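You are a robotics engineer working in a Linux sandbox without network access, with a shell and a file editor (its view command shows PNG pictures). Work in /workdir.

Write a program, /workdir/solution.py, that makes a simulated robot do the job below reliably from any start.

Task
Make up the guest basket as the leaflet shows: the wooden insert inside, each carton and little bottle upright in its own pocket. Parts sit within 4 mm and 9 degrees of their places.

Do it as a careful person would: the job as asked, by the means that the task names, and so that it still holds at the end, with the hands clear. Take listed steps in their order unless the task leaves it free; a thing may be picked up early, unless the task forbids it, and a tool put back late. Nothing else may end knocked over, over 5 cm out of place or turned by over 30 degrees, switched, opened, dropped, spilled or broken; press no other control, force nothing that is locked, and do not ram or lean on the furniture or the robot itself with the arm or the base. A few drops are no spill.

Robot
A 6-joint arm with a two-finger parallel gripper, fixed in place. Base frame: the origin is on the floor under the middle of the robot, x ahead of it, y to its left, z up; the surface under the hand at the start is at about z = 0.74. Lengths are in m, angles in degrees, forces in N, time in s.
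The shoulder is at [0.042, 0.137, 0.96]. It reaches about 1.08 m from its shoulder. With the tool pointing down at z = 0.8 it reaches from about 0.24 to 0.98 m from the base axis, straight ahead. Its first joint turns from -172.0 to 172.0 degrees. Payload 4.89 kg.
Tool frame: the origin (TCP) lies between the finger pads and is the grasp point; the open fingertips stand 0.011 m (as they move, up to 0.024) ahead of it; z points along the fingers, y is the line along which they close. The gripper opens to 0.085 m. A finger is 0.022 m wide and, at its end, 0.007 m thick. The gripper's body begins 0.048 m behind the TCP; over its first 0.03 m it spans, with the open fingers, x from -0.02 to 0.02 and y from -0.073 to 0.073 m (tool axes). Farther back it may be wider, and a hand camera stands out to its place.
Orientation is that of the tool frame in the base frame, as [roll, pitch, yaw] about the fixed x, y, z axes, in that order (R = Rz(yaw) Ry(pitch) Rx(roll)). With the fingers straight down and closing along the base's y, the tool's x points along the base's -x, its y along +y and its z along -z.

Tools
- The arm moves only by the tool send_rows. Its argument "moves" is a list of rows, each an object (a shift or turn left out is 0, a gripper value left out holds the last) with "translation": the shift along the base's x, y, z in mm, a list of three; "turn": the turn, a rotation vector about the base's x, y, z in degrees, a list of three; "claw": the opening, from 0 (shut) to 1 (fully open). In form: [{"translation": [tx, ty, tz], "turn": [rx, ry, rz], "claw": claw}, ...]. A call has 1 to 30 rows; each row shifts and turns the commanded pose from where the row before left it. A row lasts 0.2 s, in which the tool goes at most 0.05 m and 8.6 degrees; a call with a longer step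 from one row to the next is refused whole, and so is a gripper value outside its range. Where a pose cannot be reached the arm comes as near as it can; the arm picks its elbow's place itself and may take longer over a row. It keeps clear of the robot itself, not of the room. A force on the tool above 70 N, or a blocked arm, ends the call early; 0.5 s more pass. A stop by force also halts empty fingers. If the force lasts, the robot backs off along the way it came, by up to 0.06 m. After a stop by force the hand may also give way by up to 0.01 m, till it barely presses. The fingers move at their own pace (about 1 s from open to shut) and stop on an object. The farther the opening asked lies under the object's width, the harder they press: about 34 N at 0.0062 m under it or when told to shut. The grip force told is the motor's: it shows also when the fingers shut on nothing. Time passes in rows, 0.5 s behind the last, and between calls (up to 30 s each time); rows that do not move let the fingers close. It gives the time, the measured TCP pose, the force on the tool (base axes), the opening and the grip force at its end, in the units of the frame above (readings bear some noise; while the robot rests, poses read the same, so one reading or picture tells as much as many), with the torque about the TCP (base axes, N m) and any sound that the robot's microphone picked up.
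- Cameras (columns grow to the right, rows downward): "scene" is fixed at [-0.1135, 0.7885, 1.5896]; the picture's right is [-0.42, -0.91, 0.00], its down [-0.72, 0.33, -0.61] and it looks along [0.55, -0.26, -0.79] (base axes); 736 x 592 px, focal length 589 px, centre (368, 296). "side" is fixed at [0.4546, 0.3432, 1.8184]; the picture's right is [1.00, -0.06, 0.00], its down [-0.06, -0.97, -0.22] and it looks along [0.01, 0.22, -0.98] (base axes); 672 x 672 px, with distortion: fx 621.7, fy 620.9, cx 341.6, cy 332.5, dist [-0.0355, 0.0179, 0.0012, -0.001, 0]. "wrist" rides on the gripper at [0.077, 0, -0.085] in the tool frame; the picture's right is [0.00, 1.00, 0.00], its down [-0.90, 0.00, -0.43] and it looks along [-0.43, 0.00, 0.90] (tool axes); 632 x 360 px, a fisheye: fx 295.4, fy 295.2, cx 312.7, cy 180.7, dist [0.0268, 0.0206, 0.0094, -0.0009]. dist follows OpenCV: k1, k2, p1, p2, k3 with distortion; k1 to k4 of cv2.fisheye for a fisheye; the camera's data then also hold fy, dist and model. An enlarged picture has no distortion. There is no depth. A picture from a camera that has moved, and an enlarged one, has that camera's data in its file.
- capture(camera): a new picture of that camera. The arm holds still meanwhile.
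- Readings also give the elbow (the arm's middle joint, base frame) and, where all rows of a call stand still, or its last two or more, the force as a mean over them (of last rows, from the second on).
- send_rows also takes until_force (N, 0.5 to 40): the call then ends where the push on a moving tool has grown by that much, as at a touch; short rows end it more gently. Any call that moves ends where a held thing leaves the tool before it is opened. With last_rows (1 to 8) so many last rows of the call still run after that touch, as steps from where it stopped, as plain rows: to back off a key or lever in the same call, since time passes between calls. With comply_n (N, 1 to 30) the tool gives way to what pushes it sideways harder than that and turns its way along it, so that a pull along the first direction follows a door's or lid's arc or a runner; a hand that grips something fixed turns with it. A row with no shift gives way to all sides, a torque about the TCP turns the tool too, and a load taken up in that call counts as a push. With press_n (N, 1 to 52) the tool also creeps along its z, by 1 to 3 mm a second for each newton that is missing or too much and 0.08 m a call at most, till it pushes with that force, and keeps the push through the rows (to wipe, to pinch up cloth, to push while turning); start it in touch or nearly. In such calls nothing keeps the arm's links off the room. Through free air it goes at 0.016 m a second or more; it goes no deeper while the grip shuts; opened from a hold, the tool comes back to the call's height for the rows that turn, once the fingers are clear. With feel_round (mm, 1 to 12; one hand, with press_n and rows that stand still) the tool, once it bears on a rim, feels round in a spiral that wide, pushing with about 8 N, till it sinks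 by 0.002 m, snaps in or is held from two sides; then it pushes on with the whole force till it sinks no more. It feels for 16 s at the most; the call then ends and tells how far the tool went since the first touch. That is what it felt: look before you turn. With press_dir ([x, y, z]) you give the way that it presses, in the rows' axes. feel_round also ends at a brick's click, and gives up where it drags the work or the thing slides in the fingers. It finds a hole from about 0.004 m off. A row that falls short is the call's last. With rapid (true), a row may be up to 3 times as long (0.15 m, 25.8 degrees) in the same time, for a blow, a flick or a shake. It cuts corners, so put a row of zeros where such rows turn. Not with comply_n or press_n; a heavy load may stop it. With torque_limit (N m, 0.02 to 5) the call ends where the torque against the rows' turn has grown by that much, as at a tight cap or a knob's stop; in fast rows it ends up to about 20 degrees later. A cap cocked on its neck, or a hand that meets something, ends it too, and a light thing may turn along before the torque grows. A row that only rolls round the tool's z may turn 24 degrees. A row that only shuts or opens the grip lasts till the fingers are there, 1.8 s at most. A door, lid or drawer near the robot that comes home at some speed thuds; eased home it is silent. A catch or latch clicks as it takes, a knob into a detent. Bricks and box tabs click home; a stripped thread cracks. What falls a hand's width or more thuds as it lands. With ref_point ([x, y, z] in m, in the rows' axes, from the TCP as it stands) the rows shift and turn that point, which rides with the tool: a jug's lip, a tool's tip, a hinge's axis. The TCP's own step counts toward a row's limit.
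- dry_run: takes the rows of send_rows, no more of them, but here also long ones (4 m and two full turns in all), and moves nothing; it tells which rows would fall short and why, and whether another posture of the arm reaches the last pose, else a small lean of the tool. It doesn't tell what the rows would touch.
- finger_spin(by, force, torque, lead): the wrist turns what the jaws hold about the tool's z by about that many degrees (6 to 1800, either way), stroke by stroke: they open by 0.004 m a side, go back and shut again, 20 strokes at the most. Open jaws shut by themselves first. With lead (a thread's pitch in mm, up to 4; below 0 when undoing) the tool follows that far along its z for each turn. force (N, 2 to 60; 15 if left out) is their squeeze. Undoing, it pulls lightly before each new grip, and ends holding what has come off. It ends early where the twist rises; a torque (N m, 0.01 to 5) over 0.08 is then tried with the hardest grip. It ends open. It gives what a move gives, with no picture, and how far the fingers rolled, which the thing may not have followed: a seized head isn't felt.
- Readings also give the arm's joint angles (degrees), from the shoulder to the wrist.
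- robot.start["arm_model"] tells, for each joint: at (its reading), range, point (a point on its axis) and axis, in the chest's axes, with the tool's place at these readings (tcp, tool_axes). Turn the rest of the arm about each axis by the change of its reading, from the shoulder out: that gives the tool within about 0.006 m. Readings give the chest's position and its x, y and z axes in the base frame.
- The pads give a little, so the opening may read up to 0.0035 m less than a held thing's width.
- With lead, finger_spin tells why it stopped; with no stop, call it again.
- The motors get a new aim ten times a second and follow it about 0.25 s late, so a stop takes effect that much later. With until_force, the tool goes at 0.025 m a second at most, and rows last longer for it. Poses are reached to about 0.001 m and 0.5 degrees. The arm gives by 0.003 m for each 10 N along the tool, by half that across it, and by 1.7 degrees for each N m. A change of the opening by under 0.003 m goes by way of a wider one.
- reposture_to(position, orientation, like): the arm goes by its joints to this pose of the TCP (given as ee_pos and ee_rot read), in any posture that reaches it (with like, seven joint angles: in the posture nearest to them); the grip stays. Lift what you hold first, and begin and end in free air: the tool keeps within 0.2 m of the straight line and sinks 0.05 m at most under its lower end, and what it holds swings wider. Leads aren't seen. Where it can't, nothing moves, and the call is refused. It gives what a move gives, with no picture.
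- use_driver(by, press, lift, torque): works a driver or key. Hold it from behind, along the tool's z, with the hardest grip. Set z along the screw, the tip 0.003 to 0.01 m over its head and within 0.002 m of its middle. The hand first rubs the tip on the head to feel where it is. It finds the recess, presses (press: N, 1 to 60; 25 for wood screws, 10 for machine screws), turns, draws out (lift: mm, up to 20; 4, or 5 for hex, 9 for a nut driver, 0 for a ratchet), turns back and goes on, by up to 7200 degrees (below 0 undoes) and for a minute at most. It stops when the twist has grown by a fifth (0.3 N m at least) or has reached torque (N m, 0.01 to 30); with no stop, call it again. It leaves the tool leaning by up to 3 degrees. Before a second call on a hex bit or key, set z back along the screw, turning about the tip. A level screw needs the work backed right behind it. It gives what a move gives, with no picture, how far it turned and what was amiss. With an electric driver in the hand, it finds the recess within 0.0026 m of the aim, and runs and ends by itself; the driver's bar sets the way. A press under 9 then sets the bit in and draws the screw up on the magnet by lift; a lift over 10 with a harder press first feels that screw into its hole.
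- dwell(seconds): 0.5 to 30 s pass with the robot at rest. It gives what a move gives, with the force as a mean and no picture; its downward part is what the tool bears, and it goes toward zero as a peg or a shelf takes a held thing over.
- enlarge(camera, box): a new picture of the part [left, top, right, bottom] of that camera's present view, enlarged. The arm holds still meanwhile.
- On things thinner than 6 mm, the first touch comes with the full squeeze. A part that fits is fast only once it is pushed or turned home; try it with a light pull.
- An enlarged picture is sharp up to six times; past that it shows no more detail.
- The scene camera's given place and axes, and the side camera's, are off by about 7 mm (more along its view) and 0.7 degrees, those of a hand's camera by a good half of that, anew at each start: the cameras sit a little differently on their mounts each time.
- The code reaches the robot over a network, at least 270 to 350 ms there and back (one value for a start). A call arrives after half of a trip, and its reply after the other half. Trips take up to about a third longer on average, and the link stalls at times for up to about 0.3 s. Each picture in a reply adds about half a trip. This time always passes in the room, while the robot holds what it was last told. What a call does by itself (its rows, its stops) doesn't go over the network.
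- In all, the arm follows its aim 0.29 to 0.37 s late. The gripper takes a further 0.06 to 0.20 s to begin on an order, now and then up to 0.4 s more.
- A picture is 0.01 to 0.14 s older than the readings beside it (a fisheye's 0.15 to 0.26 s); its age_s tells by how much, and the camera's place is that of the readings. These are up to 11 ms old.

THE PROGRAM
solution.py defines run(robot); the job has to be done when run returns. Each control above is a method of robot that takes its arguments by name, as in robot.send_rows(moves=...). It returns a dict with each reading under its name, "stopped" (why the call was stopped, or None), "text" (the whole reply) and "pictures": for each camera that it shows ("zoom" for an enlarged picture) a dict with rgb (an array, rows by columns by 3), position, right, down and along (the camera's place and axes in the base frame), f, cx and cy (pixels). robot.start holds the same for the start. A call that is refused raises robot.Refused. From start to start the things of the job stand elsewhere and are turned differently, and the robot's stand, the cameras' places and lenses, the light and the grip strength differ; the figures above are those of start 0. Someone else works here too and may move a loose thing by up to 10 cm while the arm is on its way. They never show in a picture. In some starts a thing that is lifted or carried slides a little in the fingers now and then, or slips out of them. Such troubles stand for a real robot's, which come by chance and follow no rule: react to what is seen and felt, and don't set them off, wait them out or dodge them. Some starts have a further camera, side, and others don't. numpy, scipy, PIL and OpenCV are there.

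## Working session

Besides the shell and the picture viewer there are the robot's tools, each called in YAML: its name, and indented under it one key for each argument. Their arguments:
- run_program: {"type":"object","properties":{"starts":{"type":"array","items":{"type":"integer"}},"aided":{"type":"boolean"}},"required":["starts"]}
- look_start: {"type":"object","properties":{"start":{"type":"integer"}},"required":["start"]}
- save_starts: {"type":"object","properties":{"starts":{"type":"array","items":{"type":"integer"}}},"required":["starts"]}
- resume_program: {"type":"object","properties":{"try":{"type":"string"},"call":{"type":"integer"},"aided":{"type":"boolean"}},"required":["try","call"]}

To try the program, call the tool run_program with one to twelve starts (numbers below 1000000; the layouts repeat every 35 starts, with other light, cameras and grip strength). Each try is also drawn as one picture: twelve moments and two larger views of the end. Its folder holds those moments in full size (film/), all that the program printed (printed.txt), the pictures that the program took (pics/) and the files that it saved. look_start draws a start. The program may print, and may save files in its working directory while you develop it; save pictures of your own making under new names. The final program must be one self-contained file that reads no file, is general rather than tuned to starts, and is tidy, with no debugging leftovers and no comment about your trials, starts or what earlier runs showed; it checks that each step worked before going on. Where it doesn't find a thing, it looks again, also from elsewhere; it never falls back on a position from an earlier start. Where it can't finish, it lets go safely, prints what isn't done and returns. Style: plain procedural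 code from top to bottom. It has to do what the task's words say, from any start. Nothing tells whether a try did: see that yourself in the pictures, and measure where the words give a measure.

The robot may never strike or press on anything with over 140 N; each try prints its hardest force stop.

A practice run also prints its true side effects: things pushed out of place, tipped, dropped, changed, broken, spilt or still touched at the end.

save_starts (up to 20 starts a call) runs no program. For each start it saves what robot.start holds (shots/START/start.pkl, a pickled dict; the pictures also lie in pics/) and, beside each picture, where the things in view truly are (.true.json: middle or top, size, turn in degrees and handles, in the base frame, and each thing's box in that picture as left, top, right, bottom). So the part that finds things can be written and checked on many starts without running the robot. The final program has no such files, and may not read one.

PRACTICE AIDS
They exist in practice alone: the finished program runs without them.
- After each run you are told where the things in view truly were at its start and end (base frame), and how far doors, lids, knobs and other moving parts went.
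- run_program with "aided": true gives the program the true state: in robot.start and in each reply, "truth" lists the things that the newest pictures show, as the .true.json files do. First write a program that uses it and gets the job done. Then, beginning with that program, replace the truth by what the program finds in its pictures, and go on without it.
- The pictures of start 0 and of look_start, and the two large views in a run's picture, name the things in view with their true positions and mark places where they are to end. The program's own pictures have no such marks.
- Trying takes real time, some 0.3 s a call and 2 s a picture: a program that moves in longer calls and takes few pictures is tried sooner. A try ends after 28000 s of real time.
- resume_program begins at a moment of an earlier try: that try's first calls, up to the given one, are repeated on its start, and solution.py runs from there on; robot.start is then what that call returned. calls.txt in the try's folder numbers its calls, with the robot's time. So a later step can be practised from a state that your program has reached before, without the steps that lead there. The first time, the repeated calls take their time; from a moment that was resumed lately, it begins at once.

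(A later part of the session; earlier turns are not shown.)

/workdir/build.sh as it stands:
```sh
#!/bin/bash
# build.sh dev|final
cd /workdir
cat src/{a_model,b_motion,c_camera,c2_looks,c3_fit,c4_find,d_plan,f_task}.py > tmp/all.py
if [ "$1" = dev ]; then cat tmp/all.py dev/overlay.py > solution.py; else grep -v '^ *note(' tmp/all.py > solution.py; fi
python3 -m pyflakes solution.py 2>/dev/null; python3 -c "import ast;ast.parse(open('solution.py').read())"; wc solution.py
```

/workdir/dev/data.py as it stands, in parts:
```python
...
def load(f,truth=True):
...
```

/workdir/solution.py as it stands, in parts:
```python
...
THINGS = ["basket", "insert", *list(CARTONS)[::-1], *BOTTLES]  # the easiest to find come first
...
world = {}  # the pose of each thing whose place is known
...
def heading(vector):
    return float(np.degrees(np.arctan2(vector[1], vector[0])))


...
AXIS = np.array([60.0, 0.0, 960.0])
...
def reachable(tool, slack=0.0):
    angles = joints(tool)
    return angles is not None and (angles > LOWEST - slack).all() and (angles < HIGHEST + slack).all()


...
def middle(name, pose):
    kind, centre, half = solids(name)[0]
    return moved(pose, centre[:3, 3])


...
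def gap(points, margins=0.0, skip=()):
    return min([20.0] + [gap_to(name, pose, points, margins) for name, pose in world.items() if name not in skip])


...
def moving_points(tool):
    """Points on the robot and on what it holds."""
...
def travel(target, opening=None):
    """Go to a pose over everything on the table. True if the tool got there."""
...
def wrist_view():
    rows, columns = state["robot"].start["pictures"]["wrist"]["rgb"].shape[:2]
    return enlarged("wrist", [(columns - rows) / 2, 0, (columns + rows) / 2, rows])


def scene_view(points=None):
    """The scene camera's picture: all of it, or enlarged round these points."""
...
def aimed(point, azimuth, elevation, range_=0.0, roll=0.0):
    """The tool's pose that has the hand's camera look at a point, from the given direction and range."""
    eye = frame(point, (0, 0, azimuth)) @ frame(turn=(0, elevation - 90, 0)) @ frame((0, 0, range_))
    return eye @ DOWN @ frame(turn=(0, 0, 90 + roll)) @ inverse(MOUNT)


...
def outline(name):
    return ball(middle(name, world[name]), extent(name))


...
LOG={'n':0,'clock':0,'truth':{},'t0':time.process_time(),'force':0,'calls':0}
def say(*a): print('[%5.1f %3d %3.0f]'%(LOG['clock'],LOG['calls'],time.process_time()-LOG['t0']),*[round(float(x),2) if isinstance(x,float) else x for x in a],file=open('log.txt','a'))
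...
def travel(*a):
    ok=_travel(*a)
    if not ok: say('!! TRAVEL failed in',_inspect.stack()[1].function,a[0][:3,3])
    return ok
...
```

```bash
cd /workdir && cat src/f_task.py; cat dev/overlay.py
```

```text
# ---------------------------------------------------------------- looking round

SURVEY = [(-30, 560, 74, -50), (-18, 440, 50, 0), (-2, 560, 74, 60), (6, 440, 48, 0), (22, 560, 74, -60), (30, 440, 52, 0)]


def ball(centre, radius):
    return centre + radius * np.vstack([np.eye(3), -np.eye(3)])


def both_views(*points):
    return [wrist_view(), scene_view(np.vstack(points))]


def outline(name):
    return ball(middle(name, world[name]), extent(name))


def survey():
    """Pictures from the hand's camera all across what the scene camera looks at; each time from other places."""
    eye, along = state["mounts"]["scene"][:3, 3], state["mounts"]["scene"][:3, 2]
    centre = heading(eye + along * (TABLE - eye[2]) / along[2] - AXIS) + (0, 14, -14)[state["surveys"] % 3]
    state["surveys"] += 1
    views = []
    for swing, out, elevation, roll in SURVEY[::1 if wrapped(heading(state["tool"][:3, 3] - AXIS) - centre) < 0 else -1]:
        place = moved(frame((AXIS[0], 0, TABLE), (0, 0, centre + swing)), (out, 0, 540))
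        if travel(aimed(place, centre + swing, elevation, roll=roll)):
            views.append(wrist_view())
    return views


def take_stock():
    """Find all things, and from them the true places of both cameras."""
    overview, views = scene_view(), []
    while not {"basket", "insert"} <= set(world) and state["surveys"] < 3:
        views = views[-6:] + survey()
        for name in ("leaflet", "basket", "insert") if views else ():
            observe(name, views, PLAUSIBLE if name == "insert" else 0.35)
            calibrate(views, THINGS[:2], 5)
    if not views:
        return
    for name in ["leaflet", *THINGS]:
        observe(name, views, PLAUSIBLE)
    calibrate(views, THINGS, 2)
    for name in THINGS:
        observe(name, views, PLAUSIBLE)
    calibrate_scene(overview)
    if "leaflet" not in world:
        observe("leaflet", views + [overview], PLAUSIBLE)
    state["ground"] = [middle(name, world[name])[:2] for name in THINGS if name in world]


def forget(name):
    if not riders(name):
        lost[name] = middle(name, world.pop(name))


def look_round(place):
    """Pictures of the table round a place, from three sides."""
    points = np.append(place[:2], TABLE + 35) + np.vstack([circle(8) * 110, circle(4) * 50])
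    views = look(points, 420, look(points, 420)) + [scene_view(ball(points.mean(axis=0), 190))]
    notice_changes(views)
    return views


def search(name):
    """Look for a missing thing round where it was last, and then all over the table."""
    views = look_round(lost.pop(name)) if name in lost else []
    if not (views and observe(name, views)):
        views = views + survey() + [scene_view()]
        notice_changes(views)
        observe(name, views, PLAUSIBLE)


def inspect():
    """Look into the basket from two sides, and measure everything in it anew."""
    points = np.array([middle(name, home(name)) + 12 * UP for name in POCKETS] +
                      [moved(home(name), (0, 0, CARTONS[name][3])) for name in CARTONS])
    views = look(points, 430, look(points, 430))
    views.append(scene_view(np.vstack([points, outline("insert")])))
    for name in THINGS:
        if name in world and not observe(name, views):
            forget(name)


# ---------------------------------------------------------------- taking and putting

NUDGES = [(0, 0, 0), (0, 0, 0), (0.8, 0.8, 0), (-0.8, -0.8, 0), (0.8, -0.8, 0), (-0.8, 0.8, 0)]  # for each try at a place


def in_place(name):
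    if not {name, "basket", "insert"} <= set(world):
        return False
    pose, goal = world[name], home(name)
    if name == "insert":
        turn = min(size(turn_between(pose, goal @ spin)) for spin in symmetries("basket"))
        return size((pose - goal)[:3, 3]) < 3.8 and turn < 8
    return bool(np.less(mismatch(name, pose, goal), (3.6, 7.5)).all())


def take(plan):
    """Look at a thing from above and again from close by, then grip it. True if it is in the hand."""
    name, width, planned = plan["name"], plan["width"], world[plan["name"]]
    placed = in_place(name)
    if not travel(raised(shifted(plan["tool"], plan["back"]), 100 if is_long(name) else 65), plan["opening"]):
        failures.append(plan["tool"])
        return False
    for close in (False, True):
        views = both_views(outline(name))
        if not observe(name, views):
            forget(name)
            return False
        if not close and notice_changes(views, skip=(name,)):
            return False
        tool = world[name] @ plan["grasp"]
        shift, turn = size(middle(name, world[name]) - middle(name, planned)), size(turn_between(world[name], planned))
        fit = hand_fit(name, world[name], tool, width, (plan["opening"] - width,), slack=0.6)
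        if fit is None or shift > 8 or turn > 8 or in_place(name) != placed:
            return False
        over = shifted(tool, fit["back"])
        free = follow([[over], [tool]], step=5, until_force=6) if close else feel(over, 6, step=10)
        if not free:
            break
    if free:
        set_fingers(0)
        if -4.5 < state["opening"] - width < 2:
            lost.update({rider: middle(rider, world.pop(rider)) for rider in riders(name)})
            del world[name]
            state.update(held=name, grip=inverse(plan["grasp"]), width=width)
            withdraw(fit["back"])
            return state["held"] is not None
        set_fingers(plan["opening"])
    withdraw(fit["back"])
    failures.append(tool)
    forget(name)
    return False


def measure_held(base, doubtful):
    """Look at the held thing, and at what it is to go into; at that from elsewhere too if it is in doubt."""
    points = [moved(state["tool"] @ state["grip"], hull(state["held"]))] + ([outline(base)] if base else [])
    views = both_views(*points)
    if not observe_grip(views):
        read(state["robot"].dwell(seconds=0.5))
    if base and state["held"]:
        hidden = tracked(base, world[base], views)["share"] < SHOWN
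        if doubtful and hidden or not observe(base, views):
            observe(base, look_round(middle(base, world[base])))


def lower(goals, base, mouth):
    """Bring the held thing over a goal and down till it stands there, looking after each move.

    Goals gives the goals as they are now; the mouth is the height over them at which the thing may first touch.
    Gives the hand's fit at the goal, or None if the thing didn't get there.
    """
    misses, entry = 0, mouth + 7
    for turn in range(20):
        place = state["held"] and plan_place(goals())
        if not place:
            return None
        tool, foot, pose = place["tool"], state["grip"][:3, 3], state["tool"] @ state["grip"]
        height = (pose - place["pose"])[2, 3]
        off = max(size((pose - place["pose"])[:2, 3]), size(turn_between(state["tool"], tool)))
        note("lower", state["held"], height, off, misses)
        if not turn or off > 15 or height < entry + 8 and off > 3.5:
            free = travel(raised(tool, CARRY - place["pose"][2, 3]))
        elif height > entry + 8:
            follow([[raised(tool, height)]], step=20)
            free = feel(raised(tool, entry), 4)
        else:
            if size(turn_between(state["tool"], tool)) > 0.8:
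                follow([[raised(tool, entry)]], step=20)
            # The hand keeps its turn from here on, so that the thing's foot goes just where it is sent.
            goal = moved(place["pose"], NUDGES[misses])
            down = shifted(state["aim"], goal - state["tool"][:3, :3] @ foot - state["aim"][:3, 3])
            follow([[raised(down, entry)]], step=20)
            feel(raised(down, -2.5), 4, step=3 if base == "insert" else 5)
            note("down", (moved(state["tool"], foot) - place["pose"][:3, 3]))
            if state["held"] and moved(state["tool"], foot)[2] - goal[2] < (2.5 if base else 7):
                return place
            free = False
        if not state["held"]:
            return None
        if not free:
            misses += 1
            withdraw(entry * UP)
        if misses == len(NUDGES) or not state["held"]:
            failures.append(tool)
            return None
        measure_held(base, not free and misses == 2)
    return None


def let_go(place):
    """Open the hand, draw it back and see where the thing stands."""
    name, state["held"] = state["held"], None
    world[name] = place["pose"]
    set_fingers(place["opening"])
    withdraw(place["back"])
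    travel(raised(state["aim"], 70))
    views = both_views(outline(name))
    if is_seated(name, world[name]):
        observe("insert", views)
    if not observe(name, views):
        forget(name)


def set_aside(stop):
    """Set the held thing down on the table: at the given stop, if any, or else at a free spot."""
    name = state["held"]
    here = middle(name, state["tool"] @ state["grip"])
    for spot in [None] * (stop is not None) + free_spots(name, here):
        if not state["held"]:
            return
        weighed.clear()
        goals = [(0, stop)] if spot is None else stops(name, spot)
        place = plan_place(goals)
        place = place and lower(lambda chosen=place["goal"]: [(0, chosen)], None, 3.0)
        if place:
            let_go(place)
    if state["held"]:
        for spot in free_spots(name, here):
            if travel(shifted(state["tool"], (spot - middle(name, state["tool"] @ state["grip"])) * (1, 1, 0))):
                break
        feel(raised(state["tool"], TABLE - 15 - underside(state["tool"])), 4)
        lost[name], state["held"] = state["tool"][:3, 3], None
        set_fingers(state["width"] + 8)
        withdraw(60 * UP)


def put(plan):
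    """Put the held thing in its place or, if that isn't planned or fails, on the table."""
    name = plan["name"]
    base, mouth = ("basket", 62.0) if name == "insert" else ("insert", INSERT_TOP - POCKET_FLOOR)
    place = plan["homeward"] and lower(lambda: home_goals(name), base, mouth)
    if place:
        let_go(place)
    elif state["held"]:
        set_aside(None if plan["homeward"] else plan["goal"])


# ---------------------------------------------------------------- the job

MOST_TRIES = 14  # for each thing


def next_thing(tries):
    """The thing to see to next and whether its step is due; None when nothing more can be done."""
    step = next((step for step in STEPS if not all(map(in_place, step))), [])
    due = [name for name in step if not in_place(name)]
    missing = [name for name in THINGS if name not in world and (name in lost or name in THINGS[:2] + due)]
    strays = [name for name in POCKETS if name in riders("basket") and not in_place(name)]
    if any(tries[name] >= MOST_TRIES and name not in world for name in THINGS[:2]):
        return None
    waiting = [name for name in missing + strays + sorted(due, key=lambda name: name != state["last"])
               if tries[name] < MOST_TRIES]
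    return (waiting[0], waiting[0] in due) if waiting else None


def work(tries):
    """Go through the leaflet's steps in their order, finding again what was dropped or moved."""
    while chosen := next_thing(tries):
        name, due = chosen
        state["last"] = name
        note("next", name, due, tries[name])
        if name not in world:
            search(name)
            tries[name] += 0.5 if name in world else MOST_TRIES / 4
            continue
        plan = plan_next(name, due) or plan_clearing(name, due)
        note("plan", plan)
        if not plan:
            forget(name)
            tries[name] += MOST_TRIES / 4
        elif take(plan):
            put(plan)
            tries[name] += 1
        else:
            tries[name] += 0.5


def run(robot):
    pictures = robot.start["pictures"]
    state.update(robot=robot, held=None, last=None, surveys=0, doubts={}, casts={"wrist": [], "scene": []})
    read(robot.start)
    state.update(aim=state["tool"], arrivals=5)
    mount = inverse(state["tool"]) @ given_pose(pictures["wrist"])
    state["mounts"] = {"wrist": shifted(mount, MOUNT[:3, 3] - mount[:3, 3]), "scene": given_pose(pictures["scene"])}
    take_stock()
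    tries = dict.fromkeys(THINGS, 0)
    while "ground" in state and next_thing(tries):
        work(tries)
        if {"basket", "insert"} <= set(world):
            inspect()
    undone = [name for name in sum(STEPS, []) if not in_place(name)]
    print("Not in place: " + ", ".join(undone) if undone else "The guest basket is made up.")


import pickle, time, inspect as _inspect, os
np.set_printoptions(precision=1, suppress=True, linewidth=220)
NAMES={'guest basket':'basket','wooden insert':'insert','guest soap carton':'soap','shower cap carton':'shower cap','dental kit carton':'dental kit','comb carton':'comb','guest shampoo miniature':'shampoo','guest conditioner miniature':'conditioner','guest bath gel miniature':'bath gel','guest lotion miniature':'lotion','leaflet':'leaflet'}
LOG={'n':0,'clock':0,'truth':{},'t0':time.process_time(),'force':0,'calls':0}
def say(*a): print('[%5.1f %3d %3.0f]'%(LOG['clock'],LOG['calls'],time.process_time()-LOG['t0']),*[round(float(x),2) if isinstance(x,float) else x for x in a],file=open('log.txt','a'))
def _err(n,p):
    t=LOG['truth'].get(n)
    if t is None or p is None or n=='leaflet': return ''
    c=moved(p,(0,0,33)) if n=='insert' else moved(p,(0,0,44)) if n=='basket' else middle(n,p)
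    d=c-np.array(t['centre'])*1000; e=lean(p)-t['tilt']
    return 'err %s tilt %.1f/%d%s'%(d,lean(p),t['tilt'],' <<<<<' if size(d)>2.5 or abs(e)>3 else '')
def note(k,*a):
    if k in('observe','grip'):
        n,o,b=a; extra=''
        if k=='grip': x=inverse(state['tool']@state['grip'])@b['pose']; extra='change %.1fmm %.1fdeg'%(size(middle(n,x)-middle(n,np.eye(4))),size(turn_between(np.eye(4),x)))
        elif n in world and 'pose' in b: extra='change %.1fmm %.1fdeg'%mismatch(n,world[n],b['pose'])
        say('  ',k,n,'r %.2f'%b['rating'],'sh %.2f'%b.get('share',0),'of',len(o),'(%.2f)'%(o[0]['rating'] if o else 0),extra,_err(n,b.get('pose')),'<'+_inspect.stack()[2].function,'#%d'%(LOG['n']-1))
    elif k=='plan':
        p=a[0]; say('plan',*((p['name'],'home' if p['homeward'] else 'STOP %s'%p['goal'][:3,3],'cost %.1f tilt %.0f'%(p['cost'],lean(p['tool'],DOWN)),'w',p['width'],p['opening'],'at',p['grasp'][:3,3],'back',p['back']) if p else ('NONE',)))
    else: say(k,*a)
def _truth(reply):
    for t in reply.get('truth') or []:
        n=NAMES[t['name']]; c=np.array(t['centre'])*1000; LOG['truth'][n]=t
        if n==state.get('held'):
            rel=moved(inverse(state['tool']),c); old=LOG.get('rel')
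            if old is not None and old[0]==n and size(rel-old[1])>2.2: say('!! SLID',n,rel-old[1])
            LOG['rel']=(n,rel); LOG.pop(n,None)
        else:
            if n in LOG and size(c-LOG[n])>2.5: say('!! MOVED',n,c-LOG[n],'tilt',t['tilt'],'hand at',state['tool'][:3,3]-LOG[n])
            LOG[n]=c
    if not state.get('held'): LOG.pop('rel',None)
_read=read
def read(reply):
    LOG['clock']=reply['clock']; LOG['calls']+=reply is not state['robot'].start; h=state['held']; s=_read(reply)
    if s and 'as was asked' not in s: say('STOP',s,reply['force'])
    if h and not state['held']: say('!! DROPPED',h,state['tool'][:3,3])
    _truth(reply)
    if 'heard:' in reply['text']: say('HEARD',reply['text'].split('heard:')[1][:40].split('\n')[0])
    LOG['last']=reply
    if LOG['calls']>750: raise RuntimeError('dev cap')
    return s
def enlarged(source,box):
    reply=state["robot"].enlarge(camera=source, box=[int(value) for value in box]); LOG['calls']+=1; _truth(reply)
    return make_view(source, reply["pictures"]["zoom"])
_make_view=make_view
def make_view(source,p):
    d={k:p[k] for k in p if k!='rgb'}; d.update(source=source,tool=state['tool'],opening=state['opening'],held=state['held'],grip=state.get('grip'),world=dict(world),truth=dict(LOG['truth']),clock=LOG['clock'],mounts=dict(state['mounts']),casts={k:list(v) for k,v in state['casts'].items()},ground=state.get('ground'),width=state.get('width'),tag=[f.function for f in _inspect.stack()[2:6]])
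    pickle.dump(d,open('v%03d.pkl'%LOG['n'],'wb')); cv2.imwrite('v%03d.png'%LOG['n'],p['rgb'][:,:,::-1]); LOG['n']+=1
    return _make_view(source,p)
_travel=travel
def travel(*a):
    ok=_travel(*a)
    if not ok: say('!! TRAVEL failed in',_inspect.stack()[1].function,a[0][:3,3])
    return ok
_take=take
def take(plan):
    ok=_take(plan); say('take',plan['name'],ok,'opening',state['opening']); return ok
_run=run
def run(robot):
    try: _run(robot)
    except Exception:
        import traceback; say(traceback.format_exc()); raise
    say('END',{n:np.round(mismatch(n,world[n],home(n)),1).tolist() for n in sum(STEPS,[]) if {n,'basket','insert'}<=set(world)})
```

```bash
cd /workdir && cat tmp/cal3.py dev/data.py tmp/show.py tmp/digest.sh tmp/stock.py; ls runs | tail -15; ls tmp | head -80
```

```text
exec(open('tmp/show.py').read().split("if __name__")[0])
out={}
for run in sys.argv[1:]:
    F=files(run); M=[meta(f) for f in F]; used=dict(M[8]['mounts'])
    idx=[i for i,d in enumerate(M) if (d['tag'][0] in('survey',) or 'survey' in d['tag'] or 'take' in d['tag'] or i==0 or 'let_go' in d['tag'])][:60]
    V={}
    for i in idx: V[i]=replay(run,i)
    state['mounts']=dict(used)
    for src in ('wrist','scene'):
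      for reach in (3,1.5):
        state['doubts'][src]=MOUNT_DOUBTS[src]
        for n in THINGS:
            groups={}
            for i in idx:
                t=M[i]['truth'].get(n)
                if M[i]['source']==src and t and V[i]['d']['true'][n] is not None and n in M[max(i,8)]['world'] and not (n in POCKETS and t['foot_top_z'][0]>0.745): groups.setdefault(tuple(t['centre']),[]).append(i)
            for g in groups.values():
                p=V[g[0]]['d']['true'][n]; world.clear(); world.update(M[max(g[-1],8)]['world'])
                if n in world: p=min((p@s for s in symmetries(n)),key=lambda q:size(turn_between(q,world[n])))
                if n in BOTTLES: p=p.copy(); p[2,3]=TABLE
                world.clear()
                fit(n,p,[V[i] for i in g],frame(middle(n,p)),np.array([.35,.35,0,0,0,.35]),reach,True)
    w=state['mounts']['wrist']; e=inverse(w)@used['wrist']
    pts=[(0,0,0),(0,0,60),(0,0,160),(0,0,400)]
    errs=[moved(used['wrist']@inverse(w),p)-p for p in pts]
    s=used['scene']@inverse(state['mounts']['scene']); c=np.array(M[8]['world']['basket'][:3,3])
    print(run,'true-nom',offs(inverse(MOUNT)@w,np.eye(4)).round(1),'used-true',offs(e,np.eye(4)).round(2),'| err at z0/60/160/400',*[x.round(1) for x in errs],'| scene',(moved(s,c)-c).round(1),(moved(s,c+200*UP)-c-200*UP).round(1))
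    pickle.dump(state['mounts'],open(f'tmp/true_{run}.pkl','wb'))
import sys,glob,pickle,time,os,json
for f in ['a_model','b_motion','c_camera','c2_looks','c3_fit','c4_find','d_plan','f_task']:
    if os.path.exists(f'/workdir/src/{f}.py'): exec(compile(open(f'/workdir/src/{f}.py').read(),f,'exec'))
np.set_printoptions(precision=2, suppress=True, linewidth=200)
def note(*a): pass
def from_truth(n,t):
    c=np.array(t['centre'])*1000; h=t['size'][2]*1000
    if n=='leaflet': return frame((c[0],c[1],TABLE),(0,0,t['yaw']))@frame((0,-96,0))
    if t['tilt']==90 and is_long(n):
        c[2]=TABLE+CARTONS[n][2]/2; return frame(c,(0,0,t['yaw']))@frame(turn=(-90,0,0))@frame((0,0,-CARTONS[n][3]/2))
    if t['tilt']>1: return None
    return frame((c[0],c[1],t['foot_top_z'][0]*1000),(0,0,t['yaw']))
def files(run): return sorted(glob.glob(f'/workdir/runs/{run}/v*.pkl'))
def meta(f): return pickle.load(open(f,'rb'))
def begin(run):
    state.update(casts={'wrist':[],'scene':[]},doubts=dict(MOUNT_DOUBTS),held=None); world.clear()
    d=meta(files(run)[0]); m=MOUNT.copy(); m[:3,:3]=(inverse(d['tool'])@given_pose(d))[:3,:3]
    state['mounts']={'wrist':m}
    S=sorted(glob.glob(f'/workdir/runs/{run}/s*.pkl'))
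    if S: state['mounts']['scene']=given_pose(meta(S[0]))
def load(f,truth=True):
    d=meta(f); d['rgb']=cv2.imread(f[:-3]+'png')[:,:,::-1].copy()
    state.update(tool=d['tool'],opening=d['opening'],held=d['held'],grip=d['grip'])
    d['true']={n:from_truth(n,t) for n,t in d['truth'].items()}
    if truth:
        world.clear(); world.update(d['world'])
        world.update({n:p for n,p in d['true'].items() if p is not None and n!=d['held']})
    v=make_view(d.get('source','scene' if os.path.basename(f)[0]=='s' else 'wrist'),d); v['d']=d; v['rgb']=d['rgb']
    return v
def bright(rgb): return (255*(rgb[:,:,::-1]/255.)**.6).astype(np.uint8).copy()
def sheet(ims,cols,out='tmp/a.jpg',sc=1):
    ims=[cv2.resize(i,None,fx=sc,fy=sc,interpolation=cv2.INTER_AREA) for i in ims]
    while len(ims)%cols: ims.append(np.zeros_like(ims[0]))
    cv2.imwrite(out,np.vstack([np.hstack(ims[i:i+cols]) for i in range(0,len(ims),cols)]),[1,88])
RUNS=['010_start0','010_start1']+[f'011_start{i}' for i in range(2,14)]
def draw(v,name,pose,im=None,k=1):
    im=bright(v['rgb']) if im is None else im
    s=edges_seen(name,pose,v,0)
    if s:
        g=np.minimum((s['weights']*(np.abs(s['offsets'])<1+.5*s['scale'][:,None])).max(1)/.3,1)
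        for u,q in zip(project(v,s['points']),g): cv2.circle(im,tuple(int(round(x*16)) for x in u*k+(k-1)/2),16,(0,int(255*q),int(255*(1-q))),-1,cv2.LINE_AA,4)
    return im
def crop(v,name,pose,size_=300,pad=1.25):
    u=project(v,moved(pose,hull(name) if name not in('basket',) else circle(12)*125+(0,0,60))); c=(u.min(0)+u.max(0))/2; h=max(20,min(316,(u.max(0)-u.min(0)).max()/2*pad)); k=size_/2/h
    M=np.array([[k,0,size_/2-k*c[0]],[0,k,size_/2-k*c[1]]]); im=cv2.warpAffine(bright(v['rgb']),M,(size_,size_),flags=cv2.INTER_CUBIC)
    s=edges_seen(name,pose,v,0)
    if s:
        g=np.minimum((s['weights']*(np.abs(s['offsets'])<1+.5*s['scale'][:,None])).max(1)/.3,1)
        for p,q in zip(project(v,s['points'])@M[:,:2].T+M[:,2],g): cv2.circle(im,tuple(int(round(x*16)) for x in p),14,(0,int(255*q),int(255*(1-q))),-1,cv2.LINE_AA,4)
    return im
def label(im,t): cv2.putText(im,t,(3,13),0,0.42,(0,0,0),3); cv2.putText(im,t,(3,13),0,0.42,(0,255,255),1); return im
def offs(a,b):
    return np.r_[a[:3,3]-b[:3,3],turn_between(b,a)]
# show.py run first last step : the pictures with the believed poses drawn in
exec(open('dev/data.py').read())
def replay(run,i):
    f=f'/workdir/runs/{run}/v{i:03d}.pkl'; d=meta(f)
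    state.update(mounts=dict(d['mounts']),casts={k:list(v) for k,v in d['casts'].items()},doubts={},ground=d['ground'],width=d['width'])
    v=load(f,False); world.clear(); world.update(d['world']); return v
if __name__=='__main__':
    run=sys.argv[1]; ims=[]
    for i in map(int,sys.argv[3:]):
        v=replay(run,i); n=state['held'] if sys.argv[2]=='held' else sys.argv[2]
        if n=='-': im=cv2.resize(bright(v['rgb']),(400,400),interpolation=cv2.INTER_AREA)
        else: im=crop(v,n,state['tool']@state['grip'] if n==state['held'] else world[n],400,1.8)
        ims.append(label(im,'%d %s'%(i,v['source'])))
    sheet(ims,4)
#!/bin/bash
for r in "$@"; do echo "== $r"; grep -E '!!|<<<<<|STOP|HEARD|NONE|False opening|<search|<notice|Error|END|lower .* [1-9]$|STOP \[' runs/$r/log.txt | grep -v 'take_stock' | grep -v 'STOP the push' | cut -c1-175; done
exec(open('dev/data.py').read())
ALL=RUNS+[f'012_start{i}' for i in (14,15,16,17,18)]
for run in [ALL[int(a)] for a in sys.argv[1:]]:
    begin(run); state['mounts'].setdefault('scene',np.eye(4)); state['surveys']=0; state.pop('ground',None)
    F=files(run); F=[f for f in F if meta(f).get('source','wrist')=='wrist'][:6]
    V=[load(f,False) for f in F]; world.clear(); T={}
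    for v in V: T.update(v['d']['true'])
    def survey():
        state['surveys']+=1; return V
    scene_view=lambda *a: None; calibrate_scene=lambda v: None
    R={}
    def note(k,n,o,b): R.setdefault(n,[]).append(int(b['rating']*100))
    t0=time.time()
    try: take_stock()
    except TypeError: pass
    print(run,'%.0fs'%(time.time()-t0),state['surveys'],*['|%s %s %s'%(n[:4],R.get(n),'%.1f/%.0f'%mismatch(n,world[n],T[n]) if n in world and n in T else '?') for n in ['leaflet']+THINGS])
015_start15
016_start0
016_start15
017_start0
017_start10
017_start11
017_start16
017_start17
017_start19
017_start20
017_start21
017_start22
017_start33
017_start5
017_start8
a.jpg
aim.py
all.py
b.jpg
ba.py
ba2.py
ba3.py
cal0.npy
cal1.py
cal2.py
cal3.py
col0.py
col1.py
cols.pkl
digest.sh
f_old.py
find1.py
find2.py
grip.py
h1.pkl
h2.pkl
hand1.py
hand2.py
m1.py
m2.pkl
m2.py
m3.py
m_scene_0.jpg
m_scene_1.jpg
m_scene_2.jpg
m_side_0.jpg
m_side_1.jpg
m_side_2.jpg
m_wrist_0.jpg
m_wrist_1.jpg
m_wrist_2.jpg
masktest.py
mont.py
mounts.pkl
mouth.py
o1.txt
o2.txt
p1.txt
p2.txt
plantest.py
plantest2.py
q1.py
q2.py
route1.py
show.py
stat.py
stock.py
survey.py
survey.txt
t1.pkl
t2.pkl
tile.py
track1.py
track2.py
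track3.py
true_017_start0.pkl
true_017_start10.pkl
true_017_start11.pkl
true_017_start16.pkl
true_017_start17.pkl
true_017_start19.pkl
true_017_start20.pkl
true_017_start21.pkl
true_017_start22.pkl
true_017_start33.pkl
true_017_start5.pkl
true_017_start8.pkl
wb.py
wb2.py
```

```bash
cd /workdir && export OMP_NUM_THREADS=1 OPENBLAS_NUM_THREADS=1 && grep -n -A28 'plan dental' runs/017_start0/log.txt | cut -c1-170 | head -48; python3 - <<'E'
import pickle,glob
d=pickle.load(open('/workdir/runs/017_start0/v060.pkl','rb')); print(d['truth']['insert'])
E
```

```text
136:[351.6 181  46] plan dental kit home cost 7.1 tilt 30 w 35.7 48.7 at [ -0.   18.7 166.5] back [ 0.  0. 30.]
137-[359.6 184  46]    observe dental kit r 0.94 sh 1.00 of 1 (0.94) change 0.1mm 0.0deg err [0.6 0.1 0.4] tilt 90.0/90 <take #82
138-[366.5 187  47]    observe dental kit r 0.91 sh 1.00 of 1 (0.91) change 0.3mm 0.1deg err [0.7 0.3 0.4] tilt 90.0/90 <take #84
139-[374.1 190  47] take dental kit True opening 35.9
140-[374.1 190  47] lower dental kit 29.05 385.78 0
141-[381.2 193  47]    grip dental kit r 0.90 sh 0.66 of 4 (0.90) change 0.8mm 0.1deg err [-0.2 -0.1  0.3] tilt 0.4/0 <measure_held #86
142-[381.2 193  48]    observe insert r 0.06 sh 0.00 of 1 (0.06) change 0.0mm 0.0deg err [0.4 0.2 0. ] tilt 0.0/0 <measure_held #86
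143-[381.2 193  48] lower dental kit 93.41 2.52 0
144-[388.3 197  48]    grip dental kit r 0.89 sh 0.66 of 4 (0.89) change 0.4mm 0.4deg err [-1.3  0.6  0.1] tilt 0.6/0 <measure_held #88
145-[388.3 197  48]    observe insert r 0.34 sh 0.09 of 1 (0.34) change 1.6mm 4.0deg err [-0.7  1.2  0. ] tilt 0.0/0 <measure_held #88
146-[388.3 197  48] lower dental kit 29.27 1.52 0
147-[393.6 199  48] down [-0.8  0.1 20.9]
148-[395.6 202  49]    grip dental kit r 0.90 sh 0.66 of 4 (0.90) change 0.6mm 0.8deg err [-0.9 -0.2 -0.1] tilt 0.5/0 <measure_held #90
149-[395.6 202  49]    observe insert r 0.28 sh 0.08 of 1 (0.28) change 1.3mm 5.5deg err [ 0.9 -1.1  0. ] tilt 0.0/0 <measure_held #90
150-[395.6 202  49] lower dental kit 49.05 1.41 1
151-[400.9 206  50]    grip dental kit r 0.88 sh 0.66 of 4 (0.88) change 0.6mm 0.7deg err [-0.8  0.1 -0.5] tilt 0.7/0 <measure_held #92
152-[400.9 206  50]    observe insert r 0.32 sh 0.09 of 1 (0.32) change 0.4mm 4.1deg err [ 0.4 -0.3  0. ] tilt 0.0/0 <measure_held #92
153-[400.9 206  50] lower dental kit 29.64 1.26 1
154-[406.1 208  50] down [ 1.1 -0.7 22.1]
155-[408.1 211  50]    grip dental kit r 0.90 sh 0.66 of 4 (0.90) change 0.4mm 0.5deg err [-0.1 -0.3 -0.2] tilt 0.3/0 <measure_held #94
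156-[419.1 216  52]    observe insert r 0.45 sh 0.89 of 1 (0.45) change 0.1mm 0.1deg err [0.5 0.1 0. ] tilt 0.0/0 <notice_changes #97
157-[419.1 216  53]    observe conditioner r 0.48 sh 0.71 of 1 (0.48) change 0.1mm 0.0deg err [ 0.2 -0.3  0.5] tilt 0.0/0 <notice_changes #97
158-[419.1 216  54]    observe bath gel r 0.49 sh 0.71 of 1 (0.49) change 0.2mm 0.0deg err [0.5 0.  0.5] tilt 0.0/0 <notice_changes #97
159-[419.1 216  55]    observe lotion r 0.33 sh 0.68 of 1 (0.33) change 0.4mm 0.0deg err [-0.3  0.2  0.5] tilt 0.0/0 <notice_changes #97
160-[419.1 216  55]    observe insert r 0.45 sh 0.89 of 1 (0.45) change 0.1mm 0.1deg err [0.5 0.1 0. ] tilt 0.0/0 <measure_held #97
161-[419.1 216  55] lower dental kit 285.94 173.25 2
162-[429.2 219  55]    grip dental kit r 0.90 sh 0.66 of 4 (0.90) change 0.1mm 0.0deg err [-0.5 -0.2 -0.3] tilt 0.2/0 <measure_held #99
163-[429.2 219  56]    observe insert r 0.06 sh 0.00 of 1 (0.06) change 0.0mm 0.0deg err [0.4 0.2 0. ] tilt 0.0/0 <measure_held #99
164-[429.2 219  56] lower dental kit 92.86 0.57 2
{'name': 'wooden insert', 'centre': [0.329, 0.51, 0.778], 'size': [0.158, 0.158, 0.066], 'yaw': 42.0, 'tilt': 0, 'foot_top_z': [0.745, 0.811]}
```

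```bash
cd /workdir && export OMP_NUM_THREADS=1 OPENBLAS_NUM_THREADS=1 && python3 tmp/show.py 017_start0 - 85 86 87 88 89 90 95 96
```

```text
(no output)
```

View /workdir/tmp/a.jpg

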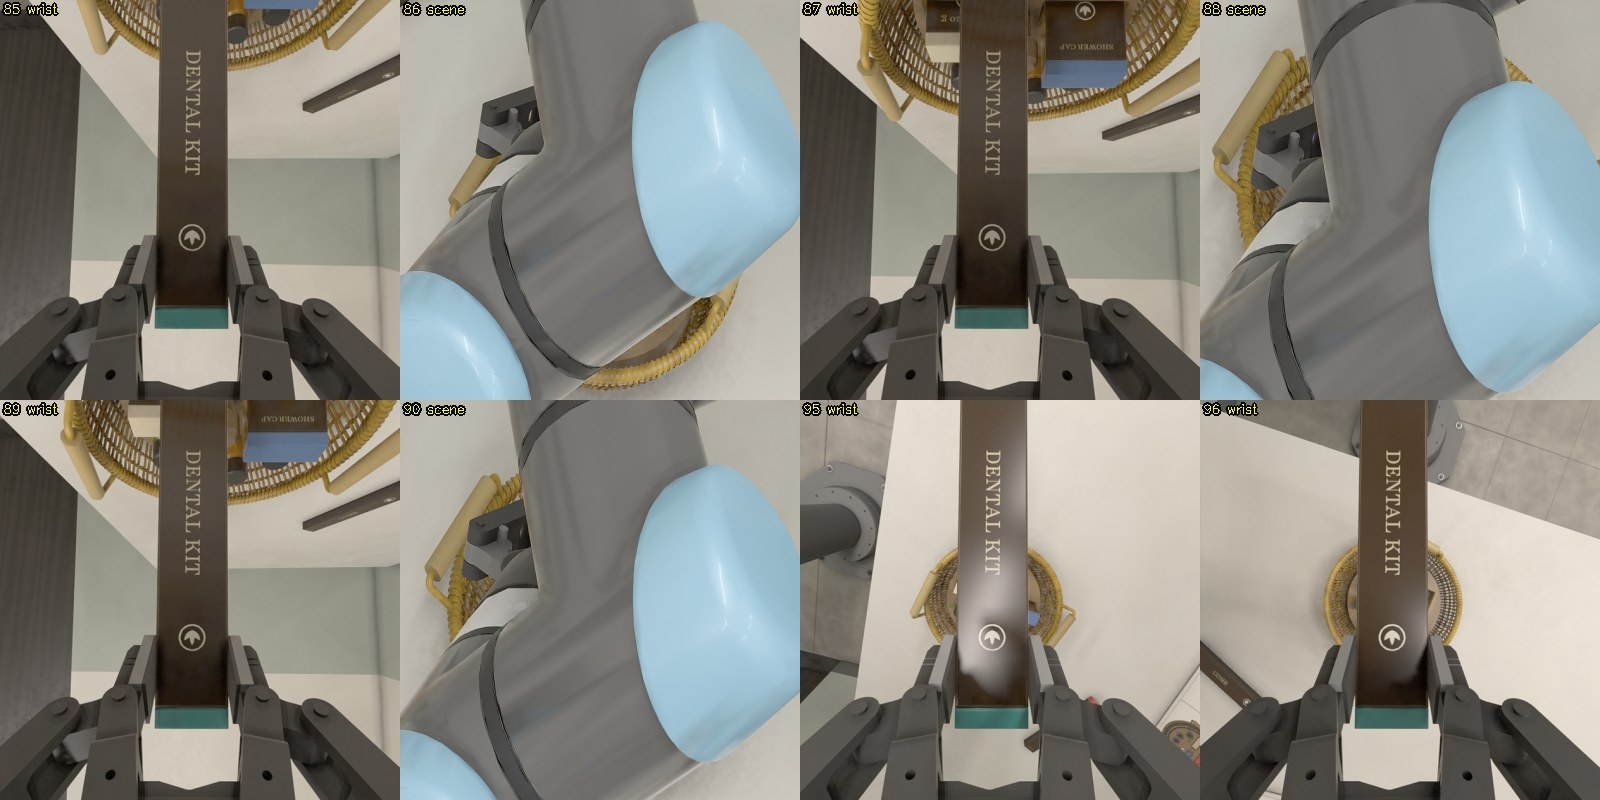

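```bash
cd /workdir && grep -H -E '!! (MOVED|SLID|DROPPED)' runs/01[3-7]*/log.txt | sed 's#runs/##; s#/log.txt##' | cut -c1-150 | head -70
```

```text
014_start0:[1574.2 716 523] !! MOVED comb [-4. -2. -1.] tilt 0 hand at [-27.9  39.9  87.5]
014_start0:[1665.0 765 541] !! MOVED soap [-2. -3.  0.] tilt 0 hand at [81.6 70.4 85. ]
014_start0:[1665.0 765 541] !! MOVED dental kit [-3. -2.  0.] tilt 0 hand at [91.6 31.4 15. ]
014_start0:[1665.0 765 541] !! MOVED comb [-3. -2.  0.] tilt 0 hand at [59.6  3.4 15. ]
014_start0:[1665.0 765 541] !! MOVED shampoo [-1. -3.  0.] tilt 0 hand at [ 63.6 101.4  84. ]
014_start0:[1692.9 773 558] !! MOVED shower cap [ 0. 11. -5.] tilt 19 hand at [ 27.7  21.5 109.8]
014_start0:[2082.3 1003 619] !! MOVED basket [-6. -4.  0.] tilt 0 hand at [36.9 53.4 79.1]
014_start0:[2082.3 1003 619] !! MOVED insert [-6. -4.  0.] tilt 0 hand at [38.9 53.4 85.1]
014_start0:[2082.3 1003 619] !! MOVED soap [-4. -5.  0.] tilt 0 hand at [77.9 72.4 88.1]
014_start0:[2082.3 1003 619] !! MOVED dental kit [-6. -6.  0.] tilt 0 hand at [88.9 32.4 18.1]
014_start0:[2082.3 1003 619] !! MOVED comb [-8. -5.  0.] tilt 0 hand at [56.9  4.4 18.1]
014_start0:[2082.3 1003 619] !! MOVED shampoo [-3. -5.  0.] tilt 0 hand at [ 58.9 102.4  87.1]
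014_start0:[2082.3 1003 619] !! MOVED conditioner [-3. -4.  0.] tilt 0 hand at [17.9 99.4 87.1]
014_start0:[2082.3 1003 619] !! MOVED bath gel [-4. -2.  0.] tilt 0 hand at [-4.1 78.4 87.1]
014_start0:[2082.3 1003 619] !! MOVED lotion [-6. -2.  0.] tilt 0 hand at [-11.1  39.4  87.1]
014_start0:[2090.2 1009 620] !! MOVED insert [-2. -2.  0.] tilt 0 hand at [38.1 54.2 84.6]
014_start0:[2090.2 1009 620] !! MOVED dental kit [-2. -2.  0.] tilt 0 hand at [88.1 35.2 17.6]
014_start0:[2090.2 1009 620] !! MOVED comb [-2. -2.  0.] tilt 0 hand at [58.1  6.2 17.6]
014_start0:[2097.7 1015 621] !! MOVED basket [-4. -4.  0.] tilt 0 hand at [35.6 55.3 77. ]
014_start0:[2097.7 1015 621] !! MOVED insert [-4. -4.  0.] tilt 0 hand at [38.6 55.3 83. ]
014_start0:[2097.7 1015 621] !! MOVED soap [-4. -5.  0.] tilt 0 hand at [75.6 75.3 86. ]
014_start0:[2097.7 1015 621] !! MOVED dental kit [-5. -6.  0.] tilt 0 hand at [88.6 36.3 16. ]
014_start0:[2097.7 1015 621] !! MOVED comb [-5. -5.  0.] tilt 0 hand at [58.6  7.3 16. ]
014_start0:[2097.7 1015 621] !! MOVED shampoo [-3. -5.  0.] tilt 0 hand at [ 54.6 105.3  85. ]
014_start0:[2097.7 1015 621] !! MOVED conditioner [-3. -4.  0.] tilt 0 hand at [ 14.6 100.3  85. ]
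014_start0:[2097.7 1015 621] !! MOVED bath gel [-3. -2.  0.] tilt 0 hand at [-6.4 78.3 85. ]
014_start0:[2097.7 1015 621] !! MOVED lotion [-4. -3.  0.] tilt 0 hand at [-11.4  38.3  85. ]
014_start0:[2105.1 1021 622] !! MOVED basket [-4. -4.  0.] tilt 0 hand at [34.3 56.8 76.8]
014_start0:[2105.1 1021 622] !! MOVED insert [-5. -5.  0.] tilt 0 hand at [36.3 56.8 82.8]
014_start0:[2105.1 1021 622] !! MOVED soap [-4. -5.  0.] tilt 0 hand at [73.3 78.8 85.8]
014_start0:[2105.1 1021 622] !! MOVED dental kit [-5. -6.  0.] tilt 0 hand at [87.3 39.8 15.8]
014_start0:[2105.1 1021 622] !! MOVED comb [-6. -5.  0.] tilt 0 hand at [58.3  9.8 15.8]
014_start0:[2105.1 1021 622] !! MOVED shampoo [-3. -5.  0.] tilt 0 hand at [ 51.3 107.8  84.8]
014_start0:[2105.1 1021 622] !! MOVED conditioner [-3. -4.  0.] tilt 0 hand at [ 11.3 101.8  84.8]
014_start0:[2105.1 1021 622] !! MOVED bath gel [-4. -3.  0.] tilt 0 hand at [-8.7 78.8 84.8]
014_start0:[2105.1 1021 622] !! MOVED lotion [-5. -3.  0.] tilt 0 hand at [-12.7  38.8  84.8]
014_start0:[2112.7 1027 622] !! MOVED basket [-4. -5.  0.] tilt 0 hand at [32.1 57.  75.6]
014_start0:[2112.7 1027 622] !! MOVED insert [-4. -5.  0.] tilt 0 hand at [35.1 58.  81.6]
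014_start0:[2112.7 1027 622] !! MOVED soap [-3. -5.  0.] tilt 0 hand at [71.1 81.  84.6]
014_start0:[2112.7 1027 622] !! MOVED dental kit [-5. -6.  0.] tilt 0 hand at [86.1 43.  14.6]
014_start0:[2112.7 1027 622] !! MOVED comb [-5. -5.  0.] tilt 0 hand at [58.1 11.  14.6]
014_start0:[2112.7 1027 622] !! MOVED shampoo [-3. -5.  0.] tilt 0 hand at [ 48.1 109.   83.6]
014_start0:[2112.7 1027 622] !! MOVED conditioner [-3. -3.  0.] tilt 0 hand at [  8.1 102.   83.6]
014_start0:[2112.7 1027 622] !! MOVED bath gel [-3. -3.  0.] tilt 0 hand at [-10.9  78.   83.6]
014_start0:[2112.7 1027 622] !! MOVED lotion [-5. -3.  0.] tilt 0 hand at [-13.9  38.   83.6]
014_start0:[2120.6 1033 623] !! MOVED basket [-4. -5.  0.] tilt 0 hand at [31.  57.7 76.2]
014_start0:[2120.6 1033 623] !! MOVED insert [-5. -5.  0.] tilt 0 hand at [33.  58.7 82.2]
014_start0:[2120.6 1033 623] !! MOVED soap [-4. -8.  0.] tilt 0 hand at [68.  81.7 85.2]
014_start0:[2120.6 1033 623] !! MOVED dental kit [-5. -8.  0.] tilt 0 hand at [85.  44.7 15.2]
014_start0:[2120.6 1033 623] !! MOVED comb [-7. -7.  0.] tilt 0 hand at [58.  12.7 15.2]
014_start0:[2120.6 1033 623] !! MOVED shampoo [-3. -6.  0.] tilt 0 hand at [ 44.  109.7  84.2]
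014_start0:[2120.6 1033 623] !! MOVED conditioner [-4. -5.  0.] tilt 0 hand at [  4.  100.7  84.2]
014_start0:[2120.6 1033 623] !! MOVED bath gel [-4. -4.  0.] tilt 0 hand at [-14.   75.7  84.2]
014_start0:[2120.6 1033 623] !! MOVED lotion [-6. -4.  0.] tilt 0 hand at [-15.   36.7  84.2]
014_start0:[2128.1 1039 624] !! MOVED basket [-4. -7.  0.] tilt 0 hand at [28.7 59.2 74.8]
014_start0:[2128.1 1039 624] !! MOVED insert [-4. -6.  0.] tilt 0 hand at [30.7 61.2 80.8]
014_start0:[2128.1 1039 624] !! MOVED soap [-3. -7.  0.] tilt 0 hand at [64.7 86.2 83.8]
014_start0:[2128.1 1039 624] !! MOVED dental kit [-5. -9.  0.] tilt 0 hand at [82.7 49.2 13.8]
014_start0:[2128.1 1039 624] !! MOVED comb [-6. -7.  0.] tilt 0 hand at [57.7 16.2 13.8]
014_start0:[2128.1 1039 624] !! MOVED shampoo [-3. -6.  0.] tilt 0 hand at [ 39.7 113.2  82.8]
014_start0:[2128.1 1039 624] !! MOVED conditioner [-3. -5.  0.] tilt 0 hand at [  0.7 102.2  82.8]
014_start0:[2128.1 1039 624] !! MOVED bath gel [-4. -5.  0.] tilt 0 hand at [-17.3  76.2  82.8]
014_start0:[2128.1 1039 624] !! MOVED lotion [-5. -4.  0.] tilt 0 hand at [-16.3  37.2  82.8]
014_start0:[2135.6 1045 625] !! MOVED basket [-5. -6.  0.] tilt 0 hand at [25.7 60.6 73.7]
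014_start0:[2135.6 1045 625] !! MOVED insert [-4. -7.  0.] tilt 0 hand at [28.7 61.6 79.7]
014_start0:[2135.6 1045 625] !! MOVED soap [-3. -8.  0.] tilt 0 hand at [61.7 88.6 82.7]
014_start0:[2135.6 1045 625] !! MOVED dental kit [-5. -9.  0.] tilt 0 hand at [80.7 52.6 12.7]
014_start0:[2135.6 1045 625] !! MOVED comb [-6. -8.  0.] tilt 0 hand at [56.7 17.6 12.7]
014_start0:[2135.6 1045 625] !! MOVED shampoo [-2. -7.  0.] tilt 0 hand at [ 35.7 113.6  81.7]
014_start0:[2135.6 1045 625] !! MOVED conditioner [-3. -6.  0.] tilt 0 hand at [ -3.3 101.6  81.7]
```

```bash
cd /workdir && grep -H -E '!! (MOVED|SLID|DROPPED)' runs/01[5-7]*/log.txt | sed 's#runs/##; s#/log.txt##; s/  */ /g' | awk '{k=$1" "$2; if(k!=p) print; p=k}' | cut -c1-130 | head -50
```

```text
017_start0:[596.3 308 75] !! MOVED comb [-3. -3. -1.] tilt 0 hand at [ -8.4 21.2 116.8]
017_start10:[343.0 184 44] !! DROPPED dental kit [490.2 306. 873.9]
017_start10:[407.6 214 53] !! SLID dental kit [3.4 0. 1.8]
017_start10:[424.4 223 55] !! SLID dental kit [1.6 0.5 1.6]
017_start10:[520.3 271 68] !! MOVED comb [-2. -2. 0.] tilt 0 hand at [ -8.4 21.8 129. ]
017_start11:[ 59.5 23 14] !! DROPPED insert [387.6 683.6 934.7]
017_start11:[411.1 201 48] !! DROPPED dental kit [467.8 387.4 884.3]
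017_start11:[555.4 271 67] !! SLID comb [ 4.3 -0.7 2.8]
017_start11:[579.3 285 69] !! MOVED comb [-2. -2. -1.] tilt 0 hand at [ 17.6 -7.3 124.3]
017_start16:[430.6 228 53] !! MOVED comb [-2. -2. -1.] tilt 1 hand at [ 17.5 -8. 172.7]
017_start17:[301.8 161 41] !! DROPPED shower cap [659.9 522.4 930.9]
017_start17:[344.4 175 60] !! MOVED basket [0. 0. 4.] tilt 3 hand at [137.3 -50.9 52.3]
017_start17:[348.8 176 60] !! MOVED basket [-13. -8. -4.] tilt 0 hand at [177.6 -77.1 94.6]
017_start17:[444.1 224 78] !! MOVED soap [-1. 0. 30.] tilt 0 hand at [ 23.2 -33.6 70.2]
017_start17:[446.9 225 78] !! MOVED soap [-7. -6. 67.] tilt 0 hand at [ 24.3 -33. 106.5]
017_start17:[451.5 228 80] !! MOVED soap [10. 4. -1.] tilt 0 hand at [ 33.1 -29.7 39.4]
017_start17:[453.9 229 80] !! MOVED soap [ 1. 1. -28.] tilt 1 hand at [ 23.7 -33.1 12.4]
017_start17:[461.1 233 81] !! MOVED soap [ -1. 0. -69.] tilt 0 hand at [ 22.3 -33.7 -29. ]
017_start17:[534.6 272 95] !! MOVED dental kit [-47. -52. 0.] tilt 90 hand at [-87.1 28.8 47.8]
017_start17:[628.5 312 110] !! SLID comb [-0.6 -0.3 4.4]
017_start17:[688.8 345 117] !! MOVED comb [-2. 4. 0.] tilt 0 hand at [ -9.3 -14.4 122.3]
017_start19:[ 43.6 17 13] !! MOVED insert [-52. 21. 0.] tilt 0 hand at [-11.6 2.1 66.7]
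017_start20:[273.3 138 33] !! SLID soap [ 1.4 -0. 4.4]
017_start20:[431.6 217 51] !! MOVED comb [-2. 3. 0.] tilt 0 hand at [-10.1 -15.5 122.9]
017_start21:[500.1 259 63] !! MOVED comb [-4. -2. -1.] tilt 1 hand at [ 14.5 -13.2 123. ]
017_start22:[ 55.6 23 15] !! DROPPED insert [723.7 194.4 914.6]
017_start22:[479.7 238 64] !! SLID comb [ 3.3 -0.4 2.9]
017_start22:[490.3 244 65] !! MOVED comb [ 0. 4. -1.] tilt 0 hand at [-16.6 -7.1 127.7]
017_start33:[208.3 110 28] !! MOVED shampoo [1. 3. 0.] tilt 0 hand at [ 6.3 -35.7 34. ]
017_start33:[284.8 150 42] !! MOVED shampoo [ 1. 0. 30.] tilt 0 hand at [57.5 -6.8 69.4]
017_start33:[287.0 151 42] !! MOVED shampoo [-4. -6. 68.] tilt 0 hand at [ 52.5 -10.8 107.2]
017_start33:[293.0 155 43] !! MOVED shampoo [ -1. 1. -29.] tilt 1 hand at [56.2 -4.8 10. ]
017_start33:[300.7 159 44] !! MOVED shampoo [ 1. 1. -69.] tilt 0 hand at [ 58.1 -4.6 -29.4]
017_start5:[316.9 165 46] !! SLID shower cap [ 1.4 -0.6 3.6]
017_start5:[356.3 185 50] !! SLID dental kit [-2.5 0.2 5.2]
017_start5:[425.1 221 59] !! MOVED comb [-2. 3. 0.] tilt 0 hand at [-17.7 -16.5 115.2]
017_start8:[446.3 226 56] !! MOVED comb [-4. 2. -1.] tilt 0 hand at [-21.4 -42.7 86.4]
```

```bash
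cd /workdir && cp -r src old/v4 && ./build.sh dev && cat >> solution.py <<'E'

def work(tries):
    for name in THINGS:
        scene_view(outline(name))
    for name,specs in (('insert',[(r,t,e) for r,e in ((260,80),(180,80),(220,55)) for t in (-120,0,120)]),('soap',[(180,t,70) for t in (-120,0,120)])):
        c=middle(name,world[name])
        for r,t,e in specs:
            for dt in (0,20,-20,40,-40):
                tool=aimed(c,heading(c-AXIS)+t+dt,e,r)
                if reachable(tool) and gap(*moving_points(tool))>12 and travel(tool):
                    wrist_view(); say('cal',name,r,t+dt,e,LOG['n']-1); break
    raise SystemExit
E
sed -i 's/    except Exception:/    except SystemExit: return\n    except Exception:/' solution.py; grep -n "SystemExit" solution.py
```

```text
 1677 10179 80389 solution.py
1675:    except SystemExit: return
1690:    raise SystemExit
```

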